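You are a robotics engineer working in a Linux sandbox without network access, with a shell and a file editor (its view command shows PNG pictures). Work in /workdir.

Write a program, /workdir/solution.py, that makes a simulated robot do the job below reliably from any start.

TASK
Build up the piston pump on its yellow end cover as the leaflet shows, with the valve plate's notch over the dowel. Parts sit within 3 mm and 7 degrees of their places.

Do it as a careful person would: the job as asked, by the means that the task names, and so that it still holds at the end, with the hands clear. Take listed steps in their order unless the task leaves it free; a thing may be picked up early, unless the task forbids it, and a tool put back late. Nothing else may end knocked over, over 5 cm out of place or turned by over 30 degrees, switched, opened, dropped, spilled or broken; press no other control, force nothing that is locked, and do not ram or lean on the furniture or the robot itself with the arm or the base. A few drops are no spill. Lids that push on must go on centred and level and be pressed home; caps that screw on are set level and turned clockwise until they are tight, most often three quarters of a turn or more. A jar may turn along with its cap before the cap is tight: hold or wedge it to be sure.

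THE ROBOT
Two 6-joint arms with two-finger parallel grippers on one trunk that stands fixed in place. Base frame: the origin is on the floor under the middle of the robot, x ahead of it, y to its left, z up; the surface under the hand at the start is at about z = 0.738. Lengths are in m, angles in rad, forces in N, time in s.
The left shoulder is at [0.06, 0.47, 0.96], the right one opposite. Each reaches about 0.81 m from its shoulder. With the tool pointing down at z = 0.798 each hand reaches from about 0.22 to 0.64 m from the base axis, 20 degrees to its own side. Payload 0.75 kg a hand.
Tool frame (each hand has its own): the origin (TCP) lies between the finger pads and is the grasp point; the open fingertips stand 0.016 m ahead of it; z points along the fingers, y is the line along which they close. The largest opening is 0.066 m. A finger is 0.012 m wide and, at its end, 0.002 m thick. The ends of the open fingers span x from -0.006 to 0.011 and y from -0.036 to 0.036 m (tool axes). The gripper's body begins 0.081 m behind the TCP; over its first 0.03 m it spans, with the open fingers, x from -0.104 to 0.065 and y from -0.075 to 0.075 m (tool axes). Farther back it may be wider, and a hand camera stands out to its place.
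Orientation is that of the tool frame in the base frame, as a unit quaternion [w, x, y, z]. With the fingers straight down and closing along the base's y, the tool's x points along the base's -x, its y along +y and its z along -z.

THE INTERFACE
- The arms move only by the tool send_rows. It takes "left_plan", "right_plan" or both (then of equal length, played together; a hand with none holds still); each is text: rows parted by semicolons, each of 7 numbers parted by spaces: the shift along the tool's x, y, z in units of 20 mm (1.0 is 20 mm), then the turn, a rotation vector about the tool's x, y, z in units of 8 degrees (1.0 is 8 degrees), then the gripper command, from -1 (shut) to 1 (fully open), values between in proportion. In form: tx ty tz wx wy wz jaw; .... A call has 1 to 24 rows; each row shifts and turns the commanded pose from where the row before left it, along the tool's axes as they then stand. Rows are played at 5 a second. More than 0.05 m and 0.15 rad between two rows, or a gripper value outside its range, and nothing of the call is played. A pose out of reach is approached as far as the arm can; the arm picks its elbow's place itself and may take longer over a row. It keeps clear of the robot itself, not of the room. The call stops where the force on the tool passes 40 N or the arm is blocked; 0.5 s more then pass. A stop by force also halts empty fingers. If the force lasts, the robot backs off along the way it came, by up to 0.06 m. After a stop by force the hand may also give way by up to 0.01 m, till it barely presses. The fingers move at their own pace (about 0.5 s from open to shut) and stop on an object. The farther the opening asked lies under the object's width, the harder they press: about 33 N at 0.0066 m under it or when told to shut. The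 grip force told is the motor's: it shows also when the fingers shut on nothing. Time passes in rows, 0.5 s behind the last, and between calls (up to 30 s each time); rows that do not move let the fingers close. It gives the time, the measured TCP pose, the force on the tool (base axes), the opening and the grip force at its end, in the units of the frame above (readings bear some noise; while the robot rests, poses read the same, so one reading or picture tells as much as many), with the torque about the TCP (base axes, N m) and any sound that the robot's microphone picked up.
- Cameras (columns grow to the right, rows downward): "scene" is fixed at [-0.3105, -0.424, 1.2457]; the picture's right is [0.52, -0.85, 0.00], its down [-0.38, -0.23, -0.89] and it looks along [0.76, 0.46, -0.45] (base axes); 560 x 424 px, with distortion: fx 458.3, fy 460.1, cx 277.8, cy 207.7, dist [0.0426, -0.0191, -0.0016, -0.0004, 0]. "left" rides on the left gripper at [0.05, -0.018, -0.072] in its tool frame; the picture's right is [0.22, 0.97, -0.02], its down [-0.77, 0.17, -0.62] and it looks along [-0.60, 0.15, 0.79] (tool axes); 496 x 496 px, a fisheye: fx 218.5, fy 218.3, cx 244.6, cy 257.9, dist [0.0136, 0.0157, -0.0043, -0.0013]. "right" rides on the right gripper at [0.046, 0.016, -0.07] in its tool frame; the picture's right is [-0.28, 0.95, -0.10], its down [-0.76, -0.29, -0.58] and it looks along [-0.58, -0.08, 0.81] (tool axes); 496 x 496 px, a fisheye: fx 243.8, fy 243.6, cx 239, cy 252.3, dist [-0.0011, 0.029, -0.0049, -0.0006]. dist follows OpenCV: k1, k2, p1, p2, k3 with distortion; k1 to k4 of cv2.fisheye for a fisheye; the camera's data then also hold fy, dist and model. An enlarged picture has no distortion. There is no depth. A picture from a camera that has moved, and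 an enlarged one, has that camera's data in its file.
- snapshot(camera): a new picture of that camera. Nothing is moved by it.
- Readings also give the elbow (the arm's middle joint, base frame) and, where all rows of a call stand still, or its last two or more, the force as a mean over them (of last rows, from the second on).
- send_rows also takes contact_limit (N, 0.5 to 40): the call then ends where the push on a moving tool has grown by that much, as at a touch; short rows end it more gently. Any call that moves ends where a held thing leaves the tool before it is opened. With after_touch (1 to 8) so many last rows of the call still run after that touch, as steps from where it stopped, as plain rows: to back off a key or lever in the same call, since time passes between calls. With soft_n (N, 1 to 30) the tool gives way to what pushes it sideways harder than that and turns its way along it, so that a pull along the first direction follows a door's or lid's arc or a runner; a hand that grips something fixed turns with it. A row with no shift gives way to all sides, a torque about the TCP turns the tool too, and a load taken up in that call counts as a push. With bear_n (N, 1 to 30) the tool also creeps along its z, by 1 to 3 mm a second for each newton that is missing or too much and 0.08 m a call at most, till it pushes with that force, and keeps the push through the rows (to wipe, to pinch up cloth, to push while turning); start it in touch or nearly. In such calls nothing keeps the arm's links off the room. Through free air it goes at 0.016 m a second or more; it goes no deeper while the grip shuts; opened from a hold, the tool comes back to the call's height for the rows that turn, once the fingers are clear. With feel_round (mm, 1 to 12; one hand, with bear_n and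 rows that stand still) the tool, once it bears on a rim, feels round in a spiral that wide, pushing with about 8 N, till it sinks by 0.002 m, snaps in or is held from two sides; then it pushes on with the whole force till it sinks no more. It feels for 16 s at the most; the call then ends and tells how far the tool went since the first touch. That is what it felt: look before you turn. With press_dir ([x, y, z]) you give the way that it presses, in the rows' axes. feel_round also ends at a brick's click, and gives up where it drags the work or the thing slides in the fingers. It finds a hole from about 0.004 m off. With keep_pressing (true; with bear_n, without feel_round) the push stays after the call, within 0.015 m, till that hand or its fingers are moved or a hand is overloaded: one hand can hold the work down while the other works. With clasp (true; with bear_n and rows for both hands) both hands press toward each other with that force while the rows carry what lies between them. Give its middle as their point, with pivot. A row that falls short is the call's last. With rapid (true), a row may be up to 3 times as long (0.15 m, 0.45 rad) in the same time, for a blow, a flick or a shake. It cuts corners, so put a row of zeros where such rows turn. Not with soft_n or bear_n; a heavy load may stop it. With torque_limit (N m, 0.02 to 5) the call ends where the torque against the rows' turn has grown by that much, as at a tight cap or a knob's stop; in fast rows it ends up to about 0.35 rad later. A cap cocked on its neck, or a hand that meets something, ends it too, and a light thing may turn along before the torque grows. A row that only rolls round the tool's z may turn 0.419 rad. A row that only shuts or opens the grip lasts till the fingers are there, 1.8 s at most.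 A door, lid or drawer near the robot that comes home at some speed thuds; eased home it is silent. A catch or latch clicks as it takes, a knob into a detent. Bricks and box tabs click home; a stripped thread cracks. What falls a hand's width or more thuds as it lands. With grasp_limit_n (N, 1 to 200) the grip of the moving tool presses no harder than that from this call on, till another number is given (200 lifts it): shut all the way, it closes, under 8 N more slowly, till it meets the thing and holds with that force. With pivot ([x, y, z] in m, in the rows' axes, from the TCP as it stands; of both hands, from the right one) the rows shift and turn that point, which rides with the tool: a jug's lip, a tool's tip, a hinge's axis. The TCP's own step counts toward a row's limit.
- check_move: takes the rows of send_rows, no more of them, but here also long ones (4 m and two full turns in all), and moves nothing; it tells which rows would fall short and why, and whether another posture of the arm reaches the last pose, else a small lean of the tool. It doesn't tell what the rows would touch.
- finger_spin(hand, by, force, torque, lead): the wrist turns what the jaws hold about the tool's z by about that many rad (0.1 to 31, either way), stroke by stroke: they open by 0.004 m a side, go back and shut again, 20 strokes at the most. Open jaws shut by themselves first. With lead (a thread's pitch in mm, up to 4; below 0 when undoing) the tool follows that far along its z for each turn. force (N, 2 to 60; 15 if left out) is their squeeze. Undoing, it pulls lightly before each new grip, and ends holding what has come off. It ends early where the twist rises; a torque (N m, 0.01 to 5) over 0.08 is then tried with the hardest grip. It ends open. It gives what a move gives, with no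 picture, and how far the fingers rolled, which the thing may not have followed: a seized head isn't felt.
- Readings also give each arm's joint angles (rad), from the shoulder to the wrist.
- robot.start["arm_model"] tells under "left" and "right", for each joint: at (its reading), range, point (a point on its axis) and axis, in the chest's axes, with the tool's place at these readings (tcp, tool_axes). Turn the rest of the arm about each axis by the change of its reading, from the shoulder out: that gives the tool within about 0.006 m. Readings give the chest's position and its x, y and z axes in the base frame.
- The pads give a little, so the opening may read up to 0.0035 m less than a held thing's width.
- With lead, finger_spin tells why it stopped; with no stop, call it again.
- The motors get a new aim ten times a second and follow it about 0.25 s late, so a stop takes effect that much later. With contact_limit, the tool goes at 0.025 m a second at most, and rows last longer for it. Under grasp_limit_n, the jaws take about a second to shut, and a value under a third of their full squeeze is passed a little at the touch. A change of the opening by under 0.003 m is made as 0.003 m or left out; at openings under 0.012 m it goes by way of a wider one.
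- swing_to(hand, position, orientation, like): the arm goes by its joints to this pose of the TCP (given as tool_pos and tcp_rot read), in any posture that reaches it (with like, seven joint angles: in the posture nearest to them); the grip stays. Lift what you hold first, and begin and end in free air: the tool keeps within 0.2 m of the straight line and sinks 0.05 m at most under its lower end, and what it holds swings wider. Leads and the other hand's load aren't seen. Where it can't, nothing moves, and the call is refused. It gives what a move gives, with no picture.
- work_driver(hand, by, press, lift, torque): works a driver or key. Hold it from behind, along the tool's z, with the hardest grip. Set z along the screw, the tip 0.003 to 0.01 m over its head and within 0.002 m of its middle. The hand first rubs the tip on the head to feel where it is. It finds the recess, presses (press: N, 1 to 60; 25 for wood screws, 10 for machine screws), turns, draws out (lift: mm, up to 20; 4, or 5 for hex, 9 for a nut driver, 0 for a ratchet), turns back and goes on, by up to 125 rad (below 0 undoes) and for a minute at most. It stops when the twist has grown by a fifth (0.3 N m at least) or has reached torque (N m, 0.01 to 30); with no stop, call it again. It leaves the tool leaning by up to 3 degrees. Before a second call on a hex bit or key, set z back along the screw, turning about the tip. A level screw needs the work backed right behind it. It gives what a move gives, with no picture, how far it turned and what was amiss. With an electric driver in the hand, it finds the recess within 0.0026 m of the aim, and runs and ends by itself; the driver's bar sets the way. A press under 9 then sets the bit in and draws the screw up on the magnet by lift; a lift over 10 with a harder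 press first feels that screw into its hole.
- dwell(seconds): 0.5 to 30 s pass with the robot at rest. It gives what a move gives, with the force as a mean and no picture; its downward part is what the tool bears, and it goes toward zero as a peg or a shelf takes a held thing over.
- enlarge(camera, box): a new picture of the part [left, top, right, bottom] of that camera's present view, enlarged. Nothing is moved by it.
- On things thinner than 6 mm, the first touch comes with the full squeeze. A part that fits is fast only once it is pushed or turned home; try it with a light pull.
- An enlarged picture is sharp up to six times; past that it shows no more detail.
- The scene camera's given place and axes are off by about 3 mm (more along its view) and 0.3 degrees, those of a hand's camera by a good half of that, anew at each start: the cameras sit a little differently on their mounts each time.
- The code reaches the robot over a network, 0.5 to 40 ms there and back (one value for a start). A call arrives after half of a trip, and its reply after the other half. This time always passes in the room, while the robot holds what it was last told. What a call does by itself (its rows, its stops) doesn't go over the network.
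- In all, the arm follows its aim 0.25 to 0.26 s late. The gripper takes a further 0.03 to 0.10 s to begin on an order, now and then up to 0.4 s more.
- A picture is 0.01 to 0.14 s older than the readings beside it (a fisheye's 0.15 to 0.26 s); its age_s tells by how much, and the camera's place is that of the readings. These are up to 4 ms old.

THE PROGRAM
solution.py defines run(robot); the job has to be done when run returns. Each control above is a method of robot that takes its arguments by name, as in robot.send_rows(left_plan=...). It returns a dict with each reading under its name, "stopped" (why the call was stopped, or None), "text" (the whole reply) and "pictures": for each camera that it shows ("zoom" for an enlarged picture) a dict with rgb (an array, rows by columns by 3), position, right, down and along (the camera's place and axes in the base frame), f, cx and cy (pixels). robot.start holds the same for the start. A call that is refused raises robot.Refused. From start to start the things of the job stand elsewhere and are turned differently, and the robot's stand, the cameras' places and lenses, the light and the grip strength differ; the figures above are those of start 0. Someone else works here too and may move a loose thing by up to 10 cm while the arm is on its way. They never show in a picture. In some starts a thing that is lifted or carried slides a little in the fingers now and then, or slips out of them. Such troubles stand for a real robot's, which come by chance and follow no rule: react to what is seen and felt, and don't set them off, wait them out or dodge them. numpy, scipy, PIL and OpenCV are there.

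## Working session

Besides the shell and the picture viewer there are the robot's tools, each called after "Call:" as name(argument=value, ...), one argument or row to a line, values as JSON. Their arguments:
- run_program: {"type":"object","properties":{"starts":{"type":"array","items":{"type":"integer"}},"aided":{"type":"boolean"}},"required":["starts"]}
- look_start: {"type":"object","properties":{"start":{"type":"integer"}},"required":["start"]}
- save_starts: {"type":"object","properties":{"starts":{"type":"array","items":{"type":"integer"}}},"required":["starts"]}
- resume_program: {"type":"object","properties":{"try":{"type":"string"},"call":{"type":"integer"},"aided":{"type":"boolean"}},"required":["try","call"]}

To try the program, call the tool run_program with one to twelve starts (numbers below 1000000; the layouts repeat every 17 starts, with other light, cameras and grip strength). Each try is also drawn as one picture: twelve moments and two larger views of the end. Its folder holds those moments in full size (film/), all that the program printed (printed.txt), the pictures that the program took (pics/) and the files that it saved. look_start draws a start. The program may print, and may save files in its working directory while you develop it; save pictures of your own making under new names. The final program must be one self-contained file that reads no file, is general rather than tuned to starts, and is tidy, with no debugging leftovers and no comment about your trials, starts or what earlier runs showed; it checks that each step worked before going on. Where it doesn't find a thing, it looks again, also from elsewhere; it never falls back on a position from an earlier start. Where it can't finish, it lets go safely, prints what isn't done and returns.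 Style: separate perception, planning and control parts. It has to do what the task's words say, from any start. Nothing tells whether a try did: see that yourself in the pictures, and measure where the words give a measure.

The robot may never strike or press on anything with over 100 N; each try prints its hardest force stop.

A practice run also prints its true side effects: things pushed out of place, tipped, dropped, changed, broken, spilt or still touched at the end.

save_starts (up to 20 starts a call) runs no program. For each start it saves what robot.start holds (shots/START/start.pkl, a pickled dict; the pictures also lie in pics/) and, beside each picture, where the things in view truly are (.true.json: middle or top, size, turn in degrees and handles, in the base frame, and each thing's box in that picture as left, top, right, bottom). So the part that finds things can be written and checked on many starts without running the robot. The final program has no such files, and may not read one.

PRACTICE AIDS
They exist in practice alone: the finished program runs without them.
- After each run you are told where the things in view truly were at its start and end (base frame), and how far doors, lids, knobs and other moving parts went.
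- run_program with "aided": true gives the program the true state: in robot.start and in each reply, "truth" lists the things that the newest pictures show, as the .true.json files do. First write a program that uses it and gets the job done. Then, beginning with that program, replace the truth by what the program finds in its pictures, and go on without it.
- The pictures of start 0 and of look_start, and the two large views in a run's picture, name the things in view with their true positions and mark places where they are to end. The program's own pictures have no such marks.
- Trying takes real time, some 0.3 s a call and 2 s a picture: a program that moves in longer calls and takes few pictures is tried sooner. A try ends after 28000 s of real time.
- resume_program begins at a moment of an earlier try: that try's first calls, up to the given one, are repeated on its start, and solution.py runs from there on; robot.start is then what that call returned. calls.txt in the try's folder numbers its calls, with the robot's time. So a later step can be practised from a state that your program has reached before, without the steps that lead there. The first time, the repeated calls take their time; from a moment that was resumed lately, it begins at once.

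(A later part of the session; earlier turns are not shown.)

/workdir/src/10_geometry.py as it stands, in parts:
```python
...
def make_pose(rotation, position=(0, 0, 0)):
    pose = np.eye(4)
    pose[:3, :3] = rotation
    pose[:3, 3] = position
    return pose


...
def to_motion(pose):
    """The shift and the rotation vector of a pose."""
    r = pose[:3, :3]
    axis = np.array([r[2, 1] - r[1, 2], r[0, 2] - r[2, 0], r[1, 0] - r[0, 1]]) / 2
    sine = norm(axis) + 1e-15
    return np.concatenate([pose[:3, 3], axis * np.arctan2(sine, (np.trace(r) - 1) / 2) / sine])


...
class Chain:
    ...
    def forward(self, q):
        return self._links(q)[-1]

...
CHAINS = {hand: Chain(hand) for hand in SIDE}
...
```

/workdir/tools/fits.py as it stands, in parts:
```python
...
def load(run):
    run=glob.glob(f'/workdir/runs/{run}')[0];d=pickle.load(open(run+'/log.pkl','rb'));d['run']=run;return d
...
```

```bash
cd /workdir && cat src/50_planning.py src/60_control.py
```

```text
# ------------------------------------------------------------------------------------------------
# Planning
# ------------------------------------------------------------------------------------------------

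def box_points(x, y, z, spacing=12):
    """Points on the faces of a box whose limits are given in mm."""
    limits = np.array([x, y, z])
    ticks = [np.linspace(low, high, int((high - low) / spacing) + 2) for low, high in limits]
    points = np.array(list(itertools.product(*ticks)))
    return points[((points == limits[:, 0]) | (points == limits[:, 1])).any(1)] * MM


GRIPPER_BODY = np.vstack([box_points((-30, 30), (-75, 75), (-100, -70), 15),
                          box_points((-113, -57), (-23, 23), (-125, -95)),
                          box_points((40, 68), (-35, 35), (-92, -68), 20)])


def hand_points(opening):
    """Points on the surface of the hand, in the tool frame."""
    backs = np.array([0, 2, 4, 7, 10, 14, 18, 24, 30, 38, 46, 56, 66, 76]) * MM
    sections = np.array([finger_section(back, opening, side) for back in backs for side in (-1, 1)])
    between = [share * sections + (1 - share) * sections[:, [1, 0, 3, 2]] for share in (1, 2 / 3)]
    return np.vstack([np.reshape(between, (-1, 3)), GRIPPER_BODY])


def part_points(kind, pose):
    rim = arc(kind.radius / MM)[::3, :3]
    return apply(pose, np.vstack([rim - depth * UP for depth in np.linspace(0, kind.height, 4)]))


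def clearance(tool, points, solids):
    """The room left round points of the tool frame; less of it counts far from the fingertips."""
    placed = apply(tool, points)
    doubt = 0.03 * norm(points - FINGER_END * UP, axis=1)
    return min((solid.distances(placed) - doubt).min() for solid in solids)


def near(solids, position, distance=0.2):
    return [solid for solid in solids if solid.distances(position[None])[0] < distance]


def shortfall(margin, comfortable):
    """A cost that grows as a margin shrinks, and is endless once the margin is used up."""
    margin = np.asarray(margin) / comfortable
    return np.inf if margin.min() < 0 else float((np.maximum(1 - margin, 0)**2).sum())


def grip_pose(top, depth, heading, lean):
    """The tool pose whose fingers end on an upright part's axis, that deep under its top."""
    rotation = tool_rotation(heading, lean)
    corners = finger_section(0.0, 0.0, 1)[:2] @ rotation.T
    share = np.clip(0.5 - 0.7 * lean, 0.1, 0.9)
    pad = (1 - share) * corners[0] + share * corners[1]
    return make_pose(rotation, top - [pad[0], pad[1], corners[:, 2].min() + depth])


@dataclass
class Station:
    """A place where the fingers close or open on a part, and what they need there."""

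    top: np.ndarray       # the middle of the part's top
    depth: float
    opening: float
    rise: float           # the hand comes and goes straight over this height
    solids: list


@dataclass
class Plan:
    hand: str
    lean: float
    pick_heading: float
    place_heading: float
    cost: float


class Planner:
    """Chooses grips and paths."""

    LOWER = np.array([-2.6, -1.7, 0.5, -2.6, 0.25, -2.97])
    UPPER = np.array([2.6, 1.18, 2.95, 2.6, 2.12, 2.97])
    COMFORT = np.array([0.2, 0.1, 0.35, 0.5, 0.25, 0.12])
    SPINS = np.arange(5, 360, 10) * DEG
    LEANS = np.array([0, 10, 20, 27, 33, 39, 44, 49]) * DEG
    LONGEST_SPAN = 0.597

    def __init__(self, calibration):
        self.calibration = calibration

    def strain(self, hand, tool):
        joints = self.calibration.joints(hand, tool)
        return shortfall(np.minimum(joints - self.LOWER, self.UPPER - joints), self.COMFORT)

    def station_cost(self, hand, station, heading, lean):
        tool = grip_pose(station.top, station.depth, heading, lean)
        cost = self.strain(hand, shifted(tool, station.rise * UP))
        if np.isfinite(cost):
            cost += self.strain(hand, tool)
        if np.isfinite(cost):
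            room = clearance(tool, hand_points(station.opening), station.solids)
            cost += 3 * shortfall(room + 1.5 * MM, 9 * MM)
        return cost

    def plans(self, pick, place, hands=tuple(SIDE), turn=0.0, symmetry=0, liked_lean=30 * DEG):
        """Ways to take a part from one station to another, best first.

        With a symmetry, the part has to turn by that angle or by one that comes to the same.
        """
        found = []
        for hand, lean in itertools.product(hands, self.LEANS):
            chain = CHAINS[hand]
            ends = [(self.station_cost(hand, place, chain.bearing(place.top) + spin, lean), spin)
                    for spin in self.SPINS]
            starts = {}
            for end_cost, end_spin in ends:
                if not np.isfinite(end_cost):
                    continue
                heading = chain.bearing(place.top) + end_spin
                spins = self.SPINS if not symmetry else (
                    heading - turn - chain.bearing(pick.top) + np.arange(symmetry) * TURN / symmetry) % TURN
                for spin in spins:
                    start = chain.bearing(pick.top) + spin
                    if spin not in starts:
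                        starts[spin] = self.station_cost(hand, pick, start, lean)
                    cost = (starts[spin] + end_cost + 0.15 * abs(spin - end_spin)
                            + 0.1 * abs(wrap(end_spin)) + 5 * (lean - liked_lean)**2)
                    if np.isfinite(cost):
                        found.append(Plan(hand, lean, start, heading, cost))
        for plan in sorted(found, key=lambda plan: plan.cost)[:60]:
            start = grip_pose(pick.top + pick.rise * UP, pick.depth, plan.pick_heading, plan.lean)
            end = grip_pose(place.top + place.rise * UP, place.depth, plan.place_heading, plan.lean)
            if all(np.isfinite(self.strain(plan.hand, tool)) for tool in self.sweep(plan.hand, start, end)):
                yield plan

    def viewpoint(self, hand, eye, solids, spin=0.35, lean=35 * DEG):
        """A tool pose that puts the camera at the eye, as near that spin and lean as may be."""
        offset = self.calibration.mount(hand)[:3, 3]
        bearing, points = CHAINS[hand].bearing(eye), hand_points(FULL_OPENING)
        options = itertools.product(np.arange(0, 0.2, 0.02), [spin % TURN, *self.SPINS], [lean, *self.LEANS])
        for back, turn, slant in sorted(options, key=lambda o: 12 * o[0] + abs(o[1] - spin % TURN)
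                                        + 2.5 * abs(o[2] - lean)):
            rotation = tool_rotation(bearing + turn, slant)
            tool = make_pose(rotation, eye - back * direction(bearing) - rotation @ offset)
            if self.strain(hand, tool) < 0.6 and clearance(tool, points, solids) > 0.02:
                return tool
        return None

    def within_reach(self, hand, tool):
        """The pose, drawn toward the shoulder as far as the arm's length calls for."""
        bearing, distance, height = CHAINS[hand].wrist(tool)
        excess = distance - np.sqrt(self.LONGEST_SPAN**2 - height**2)
        return shifted(tool, -max(excess, 0) * direction(bearing))

    @staticmethod
    def sweep(hand, start, end):
        """Poses that swing the wrist round the shoulder and keep what the hand holds upright."""
        chain = CHAINS[hand]
        ends, slants = [], []
        for tool in (start, end):
            wrist = chain.wrist(tool)
            roll = chain.side * chain.solve(tool)[5]
            spin = np.pi - roll + wrap(heading_of(tool) - wrist[0] - np.pi + roll)
            ends.append(np.append(wrist, spin))
            slants.append(make_pose(rot_z(-heading_of(tool)) @ tool[:3, :3]))
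        change, slant = ends[1] - ends[0], to_motion(inverse(slants[0]) @ slants[1])
        length = norm(change * [0.6, 1, 1, 0.25]) + 0.25 * norm(slant)
        poses = []
        for share in np.linspace(0, 1, int(length / 0.02) + 2):
            bearing, distance, height, spin = ends[0] + share * change
            rotation = rot_z(bearing + spin) @ (slants[0] @ to_pose(share * slant))[:3, :3]
            wrist = chain.shoulder + distance * direction(bearing) + height * UP
            poses.append(make_pose(rotation, wrist + chain.HAND * rotation[:, 2]))
        return poses

    def route(self, hand, start, end, points, solids):
        """Legs from start to end: up, across as low as is safe, and down."""
        best_room, legs = -np.inf, None
        for cruise in min(start[2, 3], end[2, 3]) + np.arange(0, 0.3, 0.015):
            first, last = (self.within_reach(hand, shifted(tool, (cruise - tool[2, 3]) * UP))
                           if cruise > tool[2, 3] + 3 * MM else tool for tool in (start, end))
            across = self.sweep(hand, first, last)
            wanted = min(0.018, 0.005 + 0.002 * len(across))
            room = np.inf
            for tool in across:
                room = min(room, clearance(tool, points, solids))
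                if room <= best_room:
                    break
            if room > best_room:
                best_room = room
                legs = [leg for leg in (straight(start, first), across, straight(last, end)) if leg]
            if room > wanted:
                break
        return legs


def straight(start, end):
    """Poses on the straight way between two poses; none if they are the same."""
    motion = to_motion(inverse(start) @ end)
    if norm(motion) < 1e-9:
        return []
    return [start @ to_pose(share * motion) for share in np.linspace(0, 1, int(norm(motion[:3]) / 0.01) + 2)]


# ------------------------------------------------------------------------------------------------
# Control
# ------------------------------------------------------------------------------------------------

class Stopped(Exception):
    """The robot ended a move early."""


def read_tool(reply, hand):
    w, *axis = np.array(reply[hand + "_tcp_rot"]) / norm(reply[hand + "_tcp_rot"])
    cross = skew(axis)
    return make_pose(np.eye(3) + 2 * w * cross + 2 * cross @ cross, reply[hand + "_tool_pos"])


class Slack:
    """Learns how far each joint's aim has to lead it: a drift, a sag under weight, and friction."""

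    FRICTION = np.array([5.5, 12, 5, 3, 3, 3]) * 1e-3

    def __init__(self):
        self.terms = np.column_stack([np.zeros(6), np.zeros(6), self.FRICTION])
        self.covariance = np.array([np.diag([0.01, 0.004, 0.4 * f])**2 for f in self.FRICTION])

    def lead(self, torques, ways):
        return self.terms[:, 0] + self.terms[:, 1] * torques + self.terms[:, 2] * ways

    def learn(self, leads, torques, ways, travel):
        for joint, (terms, covariance) in enumerate(zip(self.terms, self.covariance)):
            covariance[0, 0] += 0.0003**2 + 0.004**2 * travel
            features = np.array([1, torques[joint], ways[joint]])
            surprise = leads[joint] - terms @ features
            if ways[joint]:
                gain = covariance @ features / (features @ covariance @ features
                                                + (0.3 * self.FRICTION[joint])**2)
                terms += gain * surprise
                covariance -= np.outer(gain, features @ covariance)
                terms[2] = max(terms[2], 0.2 * self.FRICTION[joint])
            else:
                terms[0] += surprise - np.clip(surprise, -terms[2], terms[2])


class Arm:
    """Moves one arm to true poses, works its gripper and takes its pictures."""

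    ROW_SHIFT, ROW_TURN = 0.04, 0.13
    LEAST_MOVE = np.array([3, 3, 3, 0.5, 0.5, 1]) * 1e-3
    PRECISION = spread_of(0.1 * MM, 0.7 * MM, 0.3 * DEG, 0.3 * DEG)

    def __init__(self, robot, hand, calibration):
        self.robot, self.hand, self.calibration = robot, hand, calibration
        self.chain = CHAINS[hand]
        self.slack = Slack()
        self.jaw = 1.0
        self.held = None    # the thing in the fingers
        self.hold = None    # its pose in the tool frame
        self.lens = Lens(robot.start["pictures"][hand])
        self._read(robot.start)
        self.aim = self.joints

    @property
    def load(self):
        return self.held.kind.mass if self.held else 0.0

    @property
    def stance(self):
        return Stance(self.hand, self.joints, self.load)

    @property
    def tool(self):
        return self.calibration.tool(self.stance)

    @property
    def camera(self):
        return self.calibration.camera(self.stance)

    def _read(self, reply):
        """Takes the joint angles that agree best with all of the rounded readings."""
        joints = np.delete(np.array(reply[self.hand + "_joint angles"], float), 2)
        back = inverse(self.chain.forward(joints))
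        weights = np.array([10, 10, 10, 1, 1, 1])
        rows = np.vstack([adjoint(back) @ self.chain.screws(joints) * weights[:, None], np.eye(6)])
        wanted = np.append(to_motion(back @ read_tool(reply, self.hand)) * weights, np.zeros(6))
        self.joints = joints + np.linalg.lstsq(rows, wanted, rcond=None)[0]
        self.opening = reply[self.hand + "_width"]

    def _rows(self, start, end, jaw):
        motion = to_motion(inverse(self.chain.forward(start)) @ self.chain.forward(end))
        if norm(motion[:3]) > 0.049 or norm(motion[3:]) > 0.148:
            middle = (start + end) / 2
            return self._rows(start, middle, jaw) + self._rows(middle, end, jaw)
        return [" ".join(f"{v:.6f}" for v in (*motion[:3] / 0.02, *motion[3:] / (8 * DEG), jaw))]

    def _send(self, aims, jaws=None):
        """Plays one row for each set of joint aims."""
        rows = []
        for aim, jaw in zip(aims, [self.jaw] * len(aims) if jaws is None else jaws):
            aim = np.clip(aim, Chain.LOWER, Chain.UPPER)
            rows += self._rows(self.aim, aim, jaw)
            self.aim, self.jaw = aim, jaw
        for first in range(0, len(rows), 24):
            reply = self.robot.send_rows(**{self.hand + "_plan": "; ".join(rows[first:first + 24])})
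            self._read(reply)
            if reply["stopped"]:
                self.aim = self.joints
                raise Stopped(reply["stopped"])

    def _drive(self, path, ways, rest=0):
        """Leads the joints along a path through free air and learns from where they end."""
        before = self.joints
        aims = [joints + self.slack.lead(self.chain.weight_torques(joints, self.load), way)
                for joints, way in zip(path, ways)]
        self._send(aims + aims[-1:] * rest)
        moved = abs(self.joints - before) > 0.3 * self.LEAST_MOVE + 0.0003
        self.slack.learn(self.aim - self.joints, self.chain.weight_torques(self.joints, self.load),
                         ways[-1] * moved, norm(self.joints - before))

    def _joints_for(self, tool):
        return self.calibration.joints(self.hand, tool, self.load)

    def follow(self, poses, speed=1.0, rest=0):
        """Moves through the poses, starting and ending gently."""
        steps = [to_motion(inverse(a) @ b) for a, b in zip(poses, poses[1:])]
        rows = np.cumsum([0] + [max(norm(s[:3]) / self.ROW_SHIFT, norm(s[3:]) / self.ROW_TURN)
                                for s in steps]) / speed
        count = int(rows[-1]) + 3
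        pace = np.minimum(np.minimum(np.arange(count), np.arange(count)[::-1]) + 1, 3)
        marks = np.append(0, np.cumsum(pace)) * rows[-1] / pace.sum()
        knots = np.array([self._joints_for(tool) for tool in poses])
        path = np.column_stack([np.interp(marks, rows, column) for column in knots.T])
        change = np.diff(path, axis=0)
        self._drive(path[1:], np.sign(change) * (abs(change) > 0.0007), rest)

    def step(self, goal, point):
        """One short move toward a pose.

        Joints with too little way to go to move smoothly stay where they are; the others make
        up for them so that the point (in the tool frame) still gets there.
        """
        change = self._joints_for(goal) - self.joints
        still = abs(change) < self.LEAST_MOVE
        still[3:] = False
        effect = (adjoint(upright(-apply(goal, point))) @ self.chain.screws(self.joints)
                  / self.PRECISION[:, None])
        change[~still] += np.linalg.lstsq(effect[:, ~still], effect[:, still] @ change[still], rcond=None)[0]
        change[still | (abs(change) < self.LEAST_MOVE[3])] = 0
        count = int(norm(self.miss(goal, point)) / (4 * MM) + norm(change) / 0.1) + 1
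        self._drive([self.joints + change * (i + 1) / count for i in range(count)], [np.sign(change)] * count)

    def miss(self, goal, point):
        return apply(self.tool, point) - apply(goal, point)

    def align(self, goal, point, level=0.3 * MM, height=1.0 * MM, tries=6):
        """Corrects until the point is that close to where the goal puts it."""
        for _ in range(tries):
            miss = self.miss(goal, point)
            turn = norm(to_motion(inverse(goal) @ self.tool)[3:])
            if norm(miss[:2]) < level and abs(miss[2]) < height and turn < 1.2 * DEG:
                return
            self.step(goal, point)

    def descend(self, goal, point, heights):
        """Comes down onto a pose by way of those heights over it."""
        for height in heights:
            if self.miss(goal, point)[2] > height + MM:
                self.step(shifted(goal, height * UP), point)

    def push(self, shift, row=1.5 * MM):
        """Shifts the aim without regard to the readings, so that the arm yields to what it touches."""
        change = self._joints_for(shifted(self.tool, shift)) - self._joints_for(self.tool)
        ways = np.sign(change) * (abs(change) > 0.0007)
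        lead = self.slack.lead(self.chain.weight_torques(self.joints, self.load), ways)
        start = self.aim + ways * np.maximum(ways * (self.joints + lead - self.aim), 0)
        count = int(np.ceil(norm(shift) / row))
        self._send([start + change * (i + 1) / count for i in range(count)])

    def settle(self):
        """Waits until the arm has stopped creeping."""
        for _ in range(4):
            before = self.tool
            self._send([self.aim])
            if norm(self.tool[:3, 3] - before[:3, 3]) < 0.35 * MM:
                return

    def set_opening(self, opening, rows=1):
        """Opens or closes the fingers over that many rows and waits for them."""
        jaw = float(np.clip(2 * opening / FULL_OPENING - 1, -1, 1))
        if abs(jaw - self.jaw) > 0.01:
            now = np.clip(2 * self.opening / FULL_OPENING - 1, -1, 1)
            jaws = [*np.linspace(now, jaw, rows + 1)[1:], jaw]
            self._send([self.aim] * len(jaws), jaws)

    def _view(self, picture):
        tool = camera_pose(picture) @ inverse(self.calibration.nominal_mounts[self.hand])
        stance = Stance(self.hand, self.chain.solve(tool), self.load)
        return View(picture, stance, self.calibration.mount(self.hand), self.opening)

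    def snapshot(self):
        return self._view(self.robot.snapshot(camera=self.hand)["pictures"][self.hand])

    def zoom(self, centre, radius):
        """An enlarged view of a ball in the base frame; None if that is out of the picture."""
        local = apply(inverse(self.camera), centre)
        if local[2] < np.cos(Lens.FIELD) * norm(local):
            return None
        half = np.clip(1.1 * self.lens.focal[0] * np.arctan(radius / norm(local)), self.lens.size / 12, 150)
        middle = np.clip(self.lens.project(local), half, self.lens.size - 1 - half)
        box = [int(round(v)) for v in (*(middle - half), *(middle + half))]
        return self._view(self.robot.enlarge(camera=self.hand, box=box)["pictures"]["zoom"])
```

```bash
cd /workdir && cat src/70_job.py src/90_run.py dev/aided.py dev/hooks.py dev/x1.py tools/build.sh tools/fits.py tools/lib.py tools/mont.py tools/truth.py; cat /tmp/a.py
```

```text
# ------------------------------------------------------------------------------------------------
# The job
# ------------------------------------------------------------------------------------------------

class Failed(Exception):
    """A step did not work."""


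ORDER = [VALVE, SHAFT, BARREL, SPRING, GUIDE, RETAINER, *[PISTON] * 7, THRUST]
SEATED = {VALVE: 8 * MM, SHAFT: 110 * MM, BARREL: 52 * MM, SPRING: 64 * MM, GUIDE: 80 * MM,
          RETAINER: 80 * MM, PISTON: 85 * MM, THRUST: 95 * MM}


class Job:
    def __init__(self, robot):
        mounts = {hand: inverse(read_tool(robot.start, hand)) @ camera_pose(robot.start["pictures"][hand])
                  for hand in SIDE}
        self.calibration = Calibration(mounts)
        self.arms = {hand: Arm(robot, hand, self.calibration) for hand in SIDE}
        self.bench = Bench(self.calibration)
        self.planner = Planner(self.calibration)
        self.parked = set()

    # Moving about

    def travel(self, arm, goal, speed=1.0):
        self.park(self.arms[OTHER[arm.hand]])
        self.parked.discard(arm.hand)
        self._go(arm, goal, speed)

    def _go(self, arm, goal, speed=1.0):
        points = hand_points(arm.opening)
        if arm.held:
            points = np.vstack([points, part_points(arm.held.kind, arm.hold)])
        for leg in self.planner.route(arm.hand, arm.tool, goal, points, self.bench.solids(arm.held)):
            arm.follow(leg, speed)

    def park(self, arm):
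        if arm.hand not in self.parked:
            self._go(arm, self.viewpoint(arm, [0.40, -0.42 * SIDE[arm.hand], self.calibration.table + 0.33]))
            self.parked.add(arm.hand)

    def viewpoint(self, arm, eye, spin=0.35, lean=30 * DEG):
        tool = self.planner.viewpoint(arm.hand, np.array(eye), self.bench.solids(), -spin * SIDE[arm.hand], lean)
        if tool is None:
            raise Failed("there is no place to look from")
        return tool

    def look_from(self, arm, eye, spin=0.35, lean=30 * DEG):
        self.travel(arm, self.viewpoint(arm, eye, spin, lean))
        arm.set_opening(FULL_OPENING)
        arm.settle()

    # Getting to know the arms and the bench

    def calibrate(self):
        """Looks at the cover from several sides with each hand, and finds its dowel."""
        cover = self.bench.one(COVER)
        dowel = []
        for arm in self.arms.values():
            seen = 0
            for height, spin, lean in ((0.27, 0.3, 35), (0.22, 1.3, 15), (0.2, 2.6, 5),
                                       (0.2, 0.9, 40), (0.17, 0.3, 30)):
                self.look_from(arm, cover.top + (height if seen else 0.27) * UP, spin, lean * DEG)
                reach = 0.025 if seen else 0.06
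                view = self.bench.view(arm, cover.pose, COVER.radius + reach)
                guess = inverse(self.calibration.camera(view.stance)) @ cover.pose
                fit = locate(view, COVER, guess, reach, all_yaws(COVER, 4 * DEG),
                             (0.0,) if seen > 1 else (-0.012, 0.0, 0.012), 4 * DEG)
                if fit and fit.quality > GOOD_FIT:
                    self.bench.record(cover, fit, stays=reach)
                    dowel.append(dowel_scores(view, fit.pose))
                    seen += 1
            if seen < 3:
                raise Failed("the end cover cannot be made out")
        cover.pose = cover.pose @ upright((0, 0, 0), np.nanmedian(dowel, axis=0).argmax() * TURN / 4)

    # Picking

    def pick_station(self, thing):
        kind = thing.kind
        rise = 0.04 if kind in (PISTON, SHAFT) else kind.grip_depth + 0.02
        return Station(thing.top, kind.grip_depth, min(2 * kind.radius + 13 * MM, FULL_OPENING), rise,
                       near(self.bench.solids(thing), thing.top))

    def pick(self, thing, plan):
        arm, station = self.arms[plan.hand], self.pick_station(thing)
        self.travel(arm, grip_pose(station.top + station.rise * UP, station.depth, plan.pick_heading, plan.lean))
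        arm.set_opening(station.opening)
        arm.settle()
        if not self.bench.observe(arm, thing, 12 * MM):
            raise Failed(f"the {thing.kind.name} is no longer where it was")
        goal = grip_pose(thing.top, station.depth, plan.pick_heading, plan.lean)
        point = apply(inverse(goal), thing.top)
        arm.descend(goal, point, [station.depth + 8 * MM, station.depth + 3 * MM, 6 * MM, 2.5 * MM, 0])
        arm.align(goal, point, level=0.6 * MM)
        hold = inverse(arm.tool) @ thing.pose
        arm.set_opening(2 * thing.kind.radius - 3 * MM, rows=5)
        arm.set_opening(0.0)
        hold[1, 3] = 0
        arm.held, arm.hold = thing, hold
        self.check_grip(arm)
        start = arm.tool
        for height in np.linspace(0, station.rise, 5)[1:]:
            arm.step(shifted(start, height * UP), point)
        self.check_grip(arm)

    @staticmethod
    def check_grip(arm):
        if not -4.5 * MM < arm.opening - 2 * arm.held.kind.radius < 1.5 * MM:
            raise Failed(f"the {arm.held.kind.name} is not in the fingers")

    # Fitting

    def seat(self, kind, bore=None):
        """Where a part's top belongs."""
        cover, shaft = self.bench.one(COVER), self.bench.one(SHAFT)
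        position = cover.top if kind in (VALVE, SHAFT) else shaft.top
        if kind is PISTON:
            position = apply(self.bench.one(RETAINER).pose, bore)
        yaw = yaw_of(self.bench.one(BARREL).pose if kind is RETAINER else cover.pose)
        return upright([*position[:2], cover.top[2] + SEATED[kind]], yaw)

    def entry(self, kind):
        """How far over its seat a part is when it first meets what guides it."""
        guide = {VALVE: 6 * MM, SHAFT: 3.5 * MM, PISTON: SEATED[RETAINER]}.get(kind, SEATED[SHAFT])
        return guide + kind.height - SEATED[kind]

    def hover(self, kind):
        """How far over its seat a part has to be to move freely over the pump."""
        tallest = SEATED[VALVE] if kind in (VALVE, SHAFT) else SEATED[SHAFT]
        return tallest + 0.012 + kind.height - SEATED[kind]

    def place_station(self, kind, seat):
        drop = SEATED[SHAFT] + kind.grip_depth + MM - SEATED[kind] if kind is PISTON else 0.0
        return Station(seat[:3, 3] + drop * UP, kind.grip_depth, min(2 * kind.radius + 7 * MM, FULL_OPENING),
                       self.hover(kind) - drop, near(self.bench.solids(), seat[:3, 3]))

    @staticmethod
    def tool_for(arm, seat, heading, symmetry):
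        """The tool pose that puts the held part on the seat, with a heading near the given one."""
        turn = wrap(heading - heading_of(seat @ inverse(arm.hold)))
        if symmetry:
            turn -= wrap(turn, TURN / symmetry)
        return seat @ upright((0, 0, 0), turn) @ inverse(arm.hold)

    def place(self, thing, plan, bore):
        arm, kind = self.arms[plan.hand], thing.kind
        symmetry = kind.symmetry if kind is not BARREL else 0
        cover = self.bench.one(COVER)
        over = self.tool_for(arm, self.seat(kind, np.zeros(3)), plan.place_heading, symmetry)
        back = 0.035 + kind.radius
        self.travel(arm, shifted(over, (self.hover(kind) + 4 * MM) * UP - back * direction(plan.place_heading)), 0.7)
        arm.settle()
        self.check_grip(arm)
        if not self.bench.observe_held(arm):
            raise Failed(f"the {kind.name} cannot be made out in the fingers")
        guides = {VALVE: [], SHAFT: [], RETAINER: [SHAFT, BARREL], PISTON: [SHAFT, RETAINER]}.get(kind, [SHAFT])
        for guide in [COVER, *guides]:
            self.bench.observe(arm, self.bench.one(guide), yaws=[0.0])
        seat = self.seat(kind, bore)
        station = self.place_station(kind, seat)
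        goal = self.tool_for(arm, seat, plan.place_heading, symmetry)
        foot = apply(arm.hold, -kind.height * UP)
        entry = self.entry(kind)
        arm.follow(straight(arm.tool, shifted(goal, self.hover(kind) * UP)), 0.4)
        arm.descend(goal, foot, entry + np.array([36, 24, 14, 9, 6, 4, 2]) * MM)
        arm.align(shifted(goal, (entry + 2 * MM) * UP), foot)
        release = station.top[2] - seat[2, 3]
        arm.push(-min(9 * MM, arm.miss(goal, foot)[2] + MM) * UP)
        if arm.miss(goal, foot)[2] > entry - 3 * MM:
            raise Failed(f"the {kind.name} does not go in")
        arm.descend(goal, foot, release + np.array([80, 65, 50, 38, 26, 16, 8, 3, 0.5]) * MM)
        thing.pose, thing.mark, thing.fitted = seat @ upright((0, 0, 0), yaw_of(inverse(seat) @ arm.tool @ arm.hold)), None, True
        arm.held = None
        arm.set_opening(station.opening, rows=3)
        arm.follow(straight(arm.tool, shifted(arm.tool, max(0.02, SEATED[SHAFT] - SEATED[kind] + 0.02) * UP)), 0.4)

    def assemble(self):
        for kind in ORDER:
            bore = BORES[len(self.bench.all(PISTON, True)) % 7]
            place = self.place_station(kind, self.seat(kind, bore))
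            options = []
            for thing in self.bench.all(kind, False):
                symmetry = kind.symmetry if kind is not BARREL else 0
                turn = yaw_of(self.seat(kind, bore)) - yaw_of(thing.pose)
                plan = next(self.planner.plans(self.pick_station(thing), place, turn=turn, symmetry=symmetry), None)
                if plan:
                    options.append((plan, thing))
            if not options:
                raise Failed(f"no way to fit the {kind.name}")
            plan, thing = min(options, key=lambda option: option[0].cost)
            self.pick(thing, plan)
            self.place(thing, plan, bore)
            self.verify(self.arms[plan.hand], thing, plan)

    def verify(self, arm, thing, plan):
        spin = wrap(plan.place_heading - arm.chain.bearing(thing.top)) * -SIDE[arm.hand]
        self.look_from(arm, self.bench.one(COVER).top + 0.23 * UP, spin)
        self.bench.observe(arm, self.bench.one(COVER), yaws=[0.0])
        fit = self.bench.measure(arm, thing.kind, thing.pose, 6 * MM, lifts=np.arange(-20, 9, 4) * MM)
        if fit is None:
            raise Failed(f"the {thing.kind.name} is not on its seat")
        self.bench.record(thing, fit)


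def run(robot):
    job = Job(robot)
    job.find_cover()
    job.calibrate()
    job.survey()
    job.assemble()

KN={'pump end cover':COVER,'valve plate':VALVE,'retainer plate':RETAINER,'thrust plate':THRUST,'cylinder barrel':BARREL,'barrel spring':SPRING,'ball guide':GUIDE,'drive shaft':SHAFT,'pump piston':PISTON}
def _thing(t):
    k=KN[t['name']];return Thing(k,upright([*t['centre'][:2],t['foot_top_z'][0]+k.height],t['yaw']*DEG))
def find_cover(j):
    a=j.arms['left'];j.look_from(a,[.40,.08,j.calibration.table+.33],lean=20*DEG);a.snapshot()
    j.bench.things+=[_thing(t) for t in TRUTH if 'cover' in t['name']]
def survey(j):
    say('cover',j.bench.one(COVER).top/MM,yaw_of(j.bench.one(COVER).pose)/DEG,[t for t in TRUTH if 'cover' in t['name']])
    for h in('right','left'):
        a=j.arms[h]
        for x,y in((.33,.12),(.33,.36),(.56,.38),(.55,.15)):
            j.look_from(a,[x,-y*SIDE[h],j.calibration.table+.31],lean=18*DEG);a.snapshot()
    d=j.bench.one(COVER).top-[_thing(t) for t in TRUTH if 'cover' in t['name']][0].top
    LOG.append(dict(t='truth',truth=list(TRUTH)))
    for t in TRUTH:
        if t['name'] in KN and 'cover' not in t['name']:
            th=_thing(t);th.pose=shifted(th.pose,d);j.bench.things.append(th)
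        elif t['name'] in('piston block','parts board'):
            j.bench.fixtures.append(Solid(upright(np.array([*t['centre'][:2],t['foot_top_z'][0]+(.03 if 'block' in t['name'] else .009)])+d,t['yaw']*DEG),.03,half=(t['size'][0]/2,t['size'][1]/2)))
Job.find_cover=find_cover;Job.survey=survey
def _ver(r,j,a,t,p):
    z=t.top[2]-j.bench.one(COVER).top[2];say('SEATED',t.kind.name,z/MM,(t.top-j.bench.one(COVER).top)/MM,yaw_of(t.pose)/DEG);SEATED[t.kind]=z
    if t.kind is SPRING: SEATED[GUIDE]=z+.016
    if t.kind is GUIDE: SEATED[RETAINER]=z
    if t.kind is RETAINER: SEATED[PISTON]=z+.005
    if t.kind is PISTON: SEATED[THRUST]=z+.01
wrapm(Job,'verify',_ver)


# ---- development hooks ----
import pickle, time, traceback, functools, copy
cv2.setNumThreads(1)
np.set_printoptions(precision=2, suppress=True, linewidth=220)
PICS=[];LOG=[];CALL=[0];TRUTH=[];NOW=[0.];JOB=[None];T0=time.time()
class _Robot:
    def __init__(s,r): s._r=r;s.start=r.start;s.Refused=r.Refused;s.note(r.start)
    def note(s,rep):
        for t in rep.get('truth',[]) or []:
            TRUTH[:]=[o for o in TRUTH if not(o['name']==t['name'] and ('piston' not in t['name'] or 'block' in t['name'] or norm(np.subtract(o['centre'],t['centre']))<.005))]+[t]
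    def __getattr__(s,n):
        def f(**k):
            rep=getattr(s._r,n)(**k);CALL[0]+=1;s.note(rep);NOW[0]=rep.get('time',NOW[0])
            for c,p in (rep.get('pictures') or {}).items(): p['call']=CALL[0];p['cam']=c;PICS.append(CALL[0])
            if rep.get('stopped') or 'ound' in rep.get('text','').replace('round',''): say('REPLY',rep.get('stopped'),[l for l in rep['text'].split('\n') if 'ound' in l])
            return rep
        return f
def say(*a): print('%4d %6.1f'%(CALL[0],NOW[0]),*a,flush=True)
def wrapm(cls,name,after=None,before=None):
    old=getattr(cls,name)
    def f(*a,**k):
        if before: before(*a,**k)
        r=old(*a,**k)
        if after: after(r,*a,**k)
        return r
    setattr(cls,name,f)
def _v(r,v,p,st,mount,op):
    v.pic={k:x for k,x in p.items() if k!='rgb'};v.op=op
    LOG.append(dict(t='view',pic=v.pic,hand=st.hand,joints=st.joints,load=st.load,mount=mount,op=op,cam=JOB[0].calibration.camera(st),table=JOB[0].calibration.table))
wrapm(View,'__init__',_v)
wrapm(Job,'__init__',before=lambda j,r:JOB.__setitem__(0,j))
_locate=locate
def locate(view,kind,guess,reach,yaws,lifts=(0.,),tilt=.5*DEG):
    f=_locate(view,kind,guess,reach,yaws,lifts,tilt)
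    LOG.append(dict(t='fit',pic=view.pic,kind=kind.name,guess=guess,reach=reach,yaws=yaws,lifts=lifts,tilt=tilt,clear=cv2.imencode('.png',view.clear)[1],pose=f and f.pose,q=f and f.quality,cam=JOB[0].calibration.camera(view.stance)))
    if f: d=to_motion(inverse(guess)@f.pose);say('  fit',view.stance.hand[0],kind.name,'q%.2f'%f.quality,d[:3]/MM,d[3:]/DEG)
    else: say('  fit',kind.name,None)
    return f
wrapm(Arm,'_send',lambda r,a,*x:LOG.append(dict(t='send',call=CALL[0],hand=a.hand,aim=a.aim,joints=a.joints,tool=a.tool,op=a.opening,terms=a.slack.terms.copy(),load=a.load)))
wrapm(Arm,'_drive',lambda r,a,path,ways,*x:LOG[-1].update(want=path[-1],ways=ways[-1],n=len(path)))
wrapm(Arm,'step',lambda r,a,g,p,**k:say('    step',a.miss(g,p)/MM,to_motion(inverse(g)@a.tool)[3:]/DEG,LOG[-1].get('ways'),(a.joints-LOG[-1].get('want',0))*1e3))
wrapm(Arm,'follow',lambda r,a,P,*x,**k:say('    follow',P[-1][:3,3]/MM,(a.tool[:3,3]-P[-1][:3,3])/MM))
wrapm(Arm,'push',lambda r,a,s,*x,**k:say('    push',s/MM,(a.tool[:3,3]-a._p)/MM),lambda a,*x,**k:setattr(a,'_p',a.tool[:3,3]))
wrapm(Arm,'set_opening',lambda r,a,o,*x,**k:say('    open %.1f -> %.1f'%(o/MM,a.opening/MM)))
wrapm(Job,'pick',before=lambda j,t,p,*x,**k:say('PICK',t.kind.name,t.top/MM,p.hand,'lean %.0f head %.0f -> %.0f cost %.2f'%(p.lean/DEG,wrap(p.pick_heading)/DEG,wrap(p.place_heading)/DEG,p.cost),'real %.0f cpu %.0f'%(time.time()-T0,time.process_time())))
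_run=run
def run(robot):
    try: _run(_Robot(robot))
    except BaseException: print(traceback.format_exc()[-900:])
    finally:
        c=JOB[0].calibration
        say('END real %.0f cpu %.0f'%(time.time()-T0,time.process_time()))
        pickle.dump(dict(log=LOG,piccalls=PICS,truth=TRUTH,errors=c.errors,table=c.table,mounts=c.nominal_mounts,things=[(t.kind.name,t.pose,t.fitted) for t in JOB[0].bench.things]),open('log.pkl','wb'))

wrapm(Arm,'_read',lambda r,a,rep:setattr(a,'rep',{k:v for k,v in rep.items() if k.startswith(a.hand) or k=='text'}))
def _run(robot):
    j=Job(robot);a=j.arms['right'];P=np.array([.47,-.05,.93]);mode=robot.start['left_tool_pos'][1]>.25
    j.travel(a,grip_pose(P,.007,a.chain.bearing(P)-.35,28*DEG));a.settle();say(a.joints,a.rep['text'])
    for k in range(3):
        for s in [30]+[1]*45:
            T=a.chain.forward(a.aim)
            if mode: T=make_pose(to_pose(np.r_[0,0,0,np.eye(3)[k]*1e-3*s])[:3,:3]@T[:3,:3],T[:3,3])
            else: T=shifted(T,-np.eye(3)[k]*s*(2e-4 if s==1 else 5e-4))
            a._send([a.chain.solve(T)]);LOG[-1].update(tag=k,rep=a.rep,T=T)
#!/bin/bash
# build.sh [dev files...]  -> solution.py
cd /workdir; cat src/[0-9]*.py > solution.py; for f in "$@"; do cat dev/$f.py >> solution.py; done; python3 -c "import ast;ast.parse(open('solution.py').read())" && wc -l solution.py
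from lib import *
from PIL import Image
KINDS={k.name:k for k in list(globals().values()) if isinstance(k,Kind)}
def load(run):
    run=glob.glob(f'/workdir/runs/{run}')[0];d=pickle.load(open(run+'/log.pkl','rb'));d['run']=run;return d
def pic(d,p):
    if 'files' not in d:
        F=sorted((f for f in glob.glob(d['run']+'/pics/*.png') if '/000_' not in f),key=lambda f:int(f.split('/')[-1].split('_')[0]))
        C=d.get('piccalls') or [x['pic']['call'] for x in d['log'] if x['t']=='view'];d['files']=dict(zip(C[::-1],F[::-1]))
    return dict(p,rgb=np.array(Image.open(d['files'][p['call']]).convert('RGB')))
def view(d,e):
    v=[x for x in d['log'] if x['t']=='view' and x['pic']['call']==e['pic']['call']][0]
    V=View(pic(d,v['pic']),Stance(v['hand'],v['joints'],v['load']),v['mount'],v['op'])
    if 'clear' in e: V.clear=cv2.imdecode(e['clear'],0)
    return V
if __name__=='__main__':
    ims=[]
    for run in sys.argv[1].split(','):
        d=load(run);sel=sys.argv[2]
        for e in d['log']:
            if e['t']=='fit' and eval(sel,dict(c=e['pic']['call'],q=e['q'] or 0,k=e['kind'],tilt=e['tilt']/DEG)):
                ims.append(overlay(view(d,e),KINDS[e['kind']],e['pose'],'%s %d %s %.2f'%(run.split('start')[-1],e['pic']['call'],e['kind'],e['q'] or 0)))
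    print(len(ims));mont(ims[:20],'/workdir/v/a.png',4 if len(ims)<=12 else 5,400 if len(ims)<=12 else 330)
import os; os.environ.setdefault('OMP_NUM_THREADS','1'); os.environ.setdefault('OPENBLAS_NUM_THREADS','1')
import glob,sys,pickle,time
sys.path.insert(0,'/workdir/tools')
from mont import mont
for _f in sorted(glob.glob('/workdir/src/[0-8]*.py')): exec(compile(open(_f).read(),_f,'exec'))
np.set_printoptions(precision=2,suppress=True,linewidth=200)
def overlay(view,kind,pose,text=None):
    im=view.rgb.copy();c=view.clear
    im[(cv2.dilate(c,None)-c)>0]=(0,255,255)
    if pose is not None:
        for u in view.lens.project(apply(pose,kind.edges[:,:3])):
            if abs(u).max()<3000: cv2.circle(im,(int(round(u[0]*16)),int(round(u[1]*16))),14,(255,0,255),-1,cv2.LINE_AA,4)
    if text: cv2.putText(im,text,(4,20),0,.65,(0,0,0),4);cv2.putText(im,text,(4,20),0,.65,(255,255,0),2)
    return im
import sys
from PIL import Image, ImageDraw
def mont(files,out,cols=3,w=None,label=True):
    ims=[Image.open(f).convert('RGB') if isinstance(f,str) else Image.fromarray(f) for f in files]
    if w: ims=[i.resize((w,int(i.height*w/i.width)),Image.LANCZOS) for i in ims]
    W=max(i.width for i in ims);H=max(i.height for i in ims)
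    rows=(len(ims)+cols-1)//cols
    m=Image.new('RGB',(W*min(cols,len(ims)),H*rows))
    for k,i in enumerate(ims):
        m.paste(i,((k%cols)*W,(k//cols)*H))
        if label and isinstance(files[k],str):
            ImageDraw.Draw(m).text(((k%cols)*W+3,(k//cols)*H+3),files[k][-34:],fill=(255,255,0))
    m.save(out)
if __name__=='__main__':
    mont(sys.argv[4:],sys.argv[1],int(sys.argv[2]),int(sys.argv[3]) or None)
import json,pickle,numpy as np
def truth(s):
    out=[]
    for c in ('scene','left','right'):
        for t in json.load(open(f'/workdir/shots/{s}/pics/000_{c}.true.json'))['things']:
            if not any(o['name']==t['name'] and o.get('centre')==t.get('centre') for o in out): out.append(t)
    return out
if __name__=='__main__':
  for s in range(20):
    T=truth(s); d=pickle.load(open(f'/workdir/shots/{s}/start.pkl','rb'))
    p=d['pictures']['scene']
    print(s,'cam',p['position'],p['along'],p['f'],'L',d['left_tool_pos'],'R',d['right_tool_pos'],len(T))
    print('   ','; '.join(f"{t['name'].split()[-1] if 'plate' not in t['name'] else t['name'].split()[0]} {t['centre'][0]:.2f},{t['centre'][1]:.2f},{t['foot_top_z'][0]:.3f}"+(f" y{t['yaw']:.0f}" if t['name'] in('valve plate','pump end cover','parts board') else '')+(f" T{t['tilt']}" if t['tilt'] else '') for t in T if 'piston' not in t['name']))
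import sys; sys.path[:0]=['/workdir/tools']
from fits import *
ims=[]
for run in('010_start10','010_start3'):
  d=load(run);S=[e for e in d['log'] if e['t']=='send']
  for what in(0,1):
    for k in range(3):
        E=[e for e in S if e.get('tag')==k];ch=CHAINS['right']
        f=lambda T,T0:np.r_[(T[:3,3]-T0[:3,3])*-5,to_motion(make_pose(T[:3,:3]@T0[:3,:3].T))[3:]]
        A=np.array([f(e['T'],E[0]['T']) for e in E]);Q=np.array([f(ch.forward(e['joints']),ch.forward(E[0]['joints'])) for e in E]);im=np.full((360,560,3),255,np.uint8)
        if what: A=np.array([e['aim']-E[0]['aim'] for e in E]);Q=np.array([e['joints']-E[0]['joints'] for e in E])
        o=180 if what else 300
        for g in range(-30,55,5): cv2.line(im,(0,o-g*6),(559,o-g*6),(225,225,225) if g else (150,150,150))
        def pl(y,c,w): cv2.polylines(im,[np.c_[np.arange(len(y))*12+5,o-y*6000].astype(np.int32)],False,c,w,cv2.LINE_AA)
        for j,c in enumerate([(255,0,0),(0,160,0),(0,0,255),(255,150,0),(200,0,200),(0,180,180)]): pl(Q[:,j],c,2);pl(A[:,j],c,1)
        ims.append(im)
mont(ims,'v/b.png',3)
```

```bash
cd /workdir && cat > /tmp/b.py <<'E'
import sys; sys.path[:0]=['/workdir/tools']
from fits import *
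np.set_printoptions(precision=1,suppress=True,linewidth=200)
d=load('010_start3');S=[e for e in d['log'] if e['t']=='send'];ch=CHAINS['right']
print(S[-1]['rep']['text'])
for k in range(3):
    E=[e for e in S if e.get('tag')==k];print('axis',k,'lead0',(E[0]['aim']-E[0]['joints'])*1e3)
    for i,(a,b) in enumerate(zip(E,E[1:])):
        dq=(b['joints']-a['joints'])*1e3
        if abs(dq).max()>.7:
            A,B=ch.forward(a['joints']),ch.forward(b['joints'])
            print(i+1,'dq',dq,'lead',(b['aim']-b['joints'])*1e3,'dp',(B-A)[:3,3]*1e3,'dr',to_motion(make_pose(B[:3,:3]@A[:3,:3].T))[3:]*1e3,'F',b['rep']['right_ft_force'])
E
python3 /tmp/b.py
```

```text
time: 112.9
left_tool_pos: [0.3913, 0.4057, 0.9835]
left_tcp_rot: [-0.02, 0.96, 0.104, 0.259]
left_ft_force: [2.7, -1.6, 1.2]
left_ft_torque: [-0.01, 0.06, 0.06]
left_width: 0.0661
left_grip_force: 0.1
left_joint angles: [0.342, -0.304, 0.0, 2.243, -0.368, 0.773, -2.377]
left_elbow: [0.0289, 0.4811, 1.2638]
right_tool_pos: [0.4616, -0.0542, 0.9296]
right_tcp_rot: [-0.103, 0.947, 0.235, 0.193]
right_ft_force: [-3.3, -2.6, -1.1]
right_ft_torque: [-0.02, -0.01, -0.04]
right_width: 0.0661
right_grip_force: 0.0
right_joint angles: [0.815, 0.531, 0.0, 1.304, -0.045, 0.866, -2.794]
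right_elbow: [0.199, -0.3219, 1.189]
right joints allow a turn about the tool's z of: [5.76, -0.175]
chest position: [-0.0, -0.0, 0.9602]
chest axes: [[1.0, 0.0, 0.0], [0.0, 1.0, 0.0], [0.0, 0.0, 1.0]]
axis 0 lead0 [ -4.4  -9.1  17.   -2.1 -14.3  -5.6]
1 dq [-0.2  0.   0.2  1.7 -0.5 -0.4] lead [ -4.4  -9.5  17.7  -3.2 -15.   -5.4] dp [-0.1  0.1 -0.1] dr [ 1.2  1.  -0.2] F [1.7, 3.2, 1.4]
4 dq [ -0.5  -0.1  16.7   3.8 -19.5  -6.1] lead [ -4.6 -10.7   3.7  -4.9   0.7   0.2] dp [-1.2 -0.1 -4.7] dr [2.5 0.7 8. ] F [4.0, 3.9, 0.4]
11 dq [-0.4 -0.2  2.2  2.  -3.6  0.5] lead [ -5.  -13.5   7.5  -2.1  -4.4  -1.2] dp [-0.1  0.1 -0.5] dr [ 2.6  0.8 -0.7] F [4.2, 5.5, 0.1]
13 dq [-1.9  0.6  2.   2.7 -3.6 -1.3] lead [ -3.5 -14.9   7.3  -3.4  -3.3  -0.2] dp [ 0.5 -0.4 -0.9] dr [ 2.   1.2 -0.8] F [3.3, 5.2, -0.2]
14 dq [-0.   0.  -0.2  2.1  0.2  0.7] lead [ -3.7 -15.3   8.3  -4.8  -4.8  -1.1] dp [-0.2  0.2 -0. ] dr [ 1.6  1.7 -1.3] F [2.9, 4.7, -0.4]
21 dq [-4.3 -0.6  2.7 14.1 -3.2 -8. ] lead [ -1.2 -17.8  11.3 -14.1 -10.4   5.4] dp [ 0.  -0.5 -0.8] dr [ 6.5  7.8 -0.7] F [4.5, 6.2, -1.0]
25 dq [-0.1  0.1  7.2 -0.9 -9.4 -0.2] lead [ -2.2 -19.3   7.3 -10.8  -5.4   4.9] dp [-0.2 -0.1 -1.9] dr [ 1.2 -1.6  2.2] F [5.6, 6.3, -1.0]
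26 dq [-0.2  0.3  0.   1.1 -0.2 -0.1] lead [ -2.2 -20.    8.1 -11.2  -6.5   4.8] dp [-0.   0.  -0.2] dr [ 0.5  0.8 -0.4] F [5.9, 5.6, -0.9]
30 dq [-0.3 -0.6  2.  -0.5 -5.7  0.2] lead [ -2.8 -21.    9.5  -7.9  -5.8   3.8] dp [0.4 0.3 0.1] dr [ 3.2 -2.8  0.7] F [4.4, 6.6, -1.0]
31 dq [-0.1 -0.7  1.7  0.4 -1.1 -0.1] lead [ -2.9 -20.7   8.6  -7.6  -6.    3.7] dp [-0.2 -0.2 -0.2] dr [0.3 0.4 0.1] F [4.2, 6.8, 0.0]
36 dq [-1.6 -3.1  6.7 10.3 -9.  -3.4] lead [ -2.5 -19.6   6.1 -14.3  -3.3   5.9] dp [-0.7  0.4 -0.2] dr [ 9.4  3.5 -0.1] F [5.0, 6.6, -0.7]
axis 1 lead0 [ -1.  -14.7  -6.3 -12.    1.7   6.9]
1 dq [-0.   0.2 -1.1  1.5  4.3 -0.6] lead [ -1.2 -14.6  -6.  -12.2  -1.6   6.6] dp [-0.4 -0.3 -0.1] dr [-2.   3.  -0.5] F [-0.5, -1.0, -2.3]
3 dq [ 0.1 -0.5 -1.3  2.4  4.1 -1.2] lead [ -1.8 -13.4  -6.4 -12.1  -3.5   6.1] dp [-0.5 -0.1  0.4] dr [-0.7  2.8 -0.1] F [-1.6, -0.8, -2.2]
4 dq [ 0.1 -0.8 -2.6 -0.9  1.  -0. ] lead [ -2.2 -12.3  -4.6 -10.   -3.3   5.2] dp [0.5 0.4 1.4] dr [ 1.3 -2.4  0.2] F [-2.1, -0.6, -1.9]
9 dq [-0.9  0.6 -8.2  5.9 11.1 -5.2] lead [ -2.6 -11.2  -0.6  -9.8  -9.    6.1] dp [-0.   0.2  1.6] dr [-1.   4.9  0.6] F [-2.1, -2.0, -1.9]
15 dq [-4.8 -0.2 -3.  15.9  3.3 -8.6] lead [  0.5  -9.   -2.5 -18.4  -5.7   9.6] dp [ 0.4 -0.3  0.7] dr [ 7.   9.  -2.1] F [-2.3, -1.8, -0.9]
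16 dq [ 0.   0.4 -1.4  0.   1.8 -0. ] lead [  0.2  -9.1  -2.  -17.3  -6.4   8.8] dp [0.  0.  0.1] dr [-0.6  0.5 -0.1] F [-2.0, -2.7, -1.8]
23 dq [ 0.2 -0.3 -3.6  3.3  5.7 -1.8] lead [ -1.8  -6.2  -4.3 -12.2  -4.5   4.8] dp [-0.4  0.3  1. ] dr [0.1 2.9 0.2] F [-3.2, -2.1, -1.3]
27 dq [-0.4  0.3 -2.   3.2  2.4 -2.2] lead [ -2.5  -5.2  -5.7 -10.7  -2.5   3.8] dp [-0.1  0.2  0.3] dr [0.7 2.1 0.4] F [-2.9, -2.5, -2.0]
28 dq [-0.4 -0.2 -0.2  1.   0.7 -0.5] lead [ -2.4  -4.7  -6.3 -10.6  -2.1   3.5] dp [-0.  -0.1  0.1] dr [ 0.3  0.8 -0.3] F [-3.5, -3.3, -1.1]
32 dq [-0.8  0.4 -2.   4.4  1.4 -1.4] lead [ -2.7  -3.5  -7.7 -10.4   0.9   1.8] dp [0.  0.3 0.3] dr [ 2.5  2.6 -0.9] F [-3.6, -3.1, -1.6]
36 dq [ -0.8   0.2 -13.2   4.9  15.9  -3.7] lead [ -2.9  -2.3   2.1 -10.6 -10.6   2.4] dp [0.3 0.4 3.4] dr [-0.5  4.  -0.4] F [-3.7, -3.4, -2.0]
37 dq [-0.2 -0.3 -0.2  1.5  0.7 -0.5] lead [ -3.   -1.6   1.5 -11.  -10.2   2.1] dp [-0.1 -0.   0.2] dr [ 0.6  1.1 -0.2] F [-4.7, -4.7, -1.2]
43 dq [-0.5 -0.  -0.5  4.5  2.5 -3.8] lead [-4.   0.5 -3.1 -8.6 -5.9  1.3] dp [-0.5 -0.  -0.1] dr [0.1 3.5 1.5] F [-4.7, -3.8, -1.2]
axis 2 lead0 [ -3.4  -0.7   1.2  -9.3 -10.   -2.4]
1 dq [-0.2  0.  -0.1  1.1  0.1 -0.2] lead [ -3.4  -0.7   1.3  -9.7 -10.2  -3.7] dp [-0.  0. -0.] dr [ 0.6  0.8 -0.4] F [-3.0, -2.3, -0.7]
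5 dq [ 0.3 -0.5  1.   0.2 -7.  -9.8] lead [-4.4 -0.4  0.6 -7.2 -3.7  0.1] dp [0.5 0.9 0.5] dr [ 1.7 -6.9  9.7] F [-2.4, -0.3, 0.3]
6 dq [-1.9 -0.  -0.1  4.4  0.1 -1.5] lead [ -2.7  -0.4   0.7 -11.   -3.9   0.2] dp [ 0.3 -0.3 -0. ] dr [ 2.4  2.7 -1.7] F [-1.7, -0.9, 0.2]
11 dq [ -0.7   0.1  -0.1   1.4  -0.2 -13.2] lead [-2.8 -0.7  1.2 -9.  -4.3  5.9] dp [ 0.2 -0.1  0. ] dr [-3.3 -2.9 10.8] F [-1.2, -1.6, -0.2]
21 dq [ -1.8  -0.1   0.2  11.1  -0.3 -13.1] lead [ -2.8  -1.    1.7 -13.4  -5.1   4. ] dp [-0.5  0.4 -0.1] dr [3.2 4.  7.1] F [-1.0, 0.1, -0.6]
30 dq [ -0.8   0.1  -0.3   0.8   1.7 -12.2] lead [-3.7 -1.6  2.7 -8.4 -8.5  3.4] dp [ 0.1 -0.4 -0.1] dr [-4.6 -1.9  9.9] F [-4.6, -3.5, -0.1]
40 dq [ -3.1   0.2   0.   11.9   2.1 -15.4] lead [ -2.1  -2.1   3.3 -13.5 -11.5   3.9] dp [-0.3 -0.3 -0.4] dr [1.2 5.5 7.6] F [-4.9, -4.3, -1.0]
41 dq [-0.5 -0.   0.   0.1  0.  -0.8] lead [ -1.8  -2.2   3.3 -12.9 -11.6   3.2] dp [ 0.2 -0.2  0. ] dr [-0.2 -0.1  0.2] F [-3.6, -2.6, -0.4]
```

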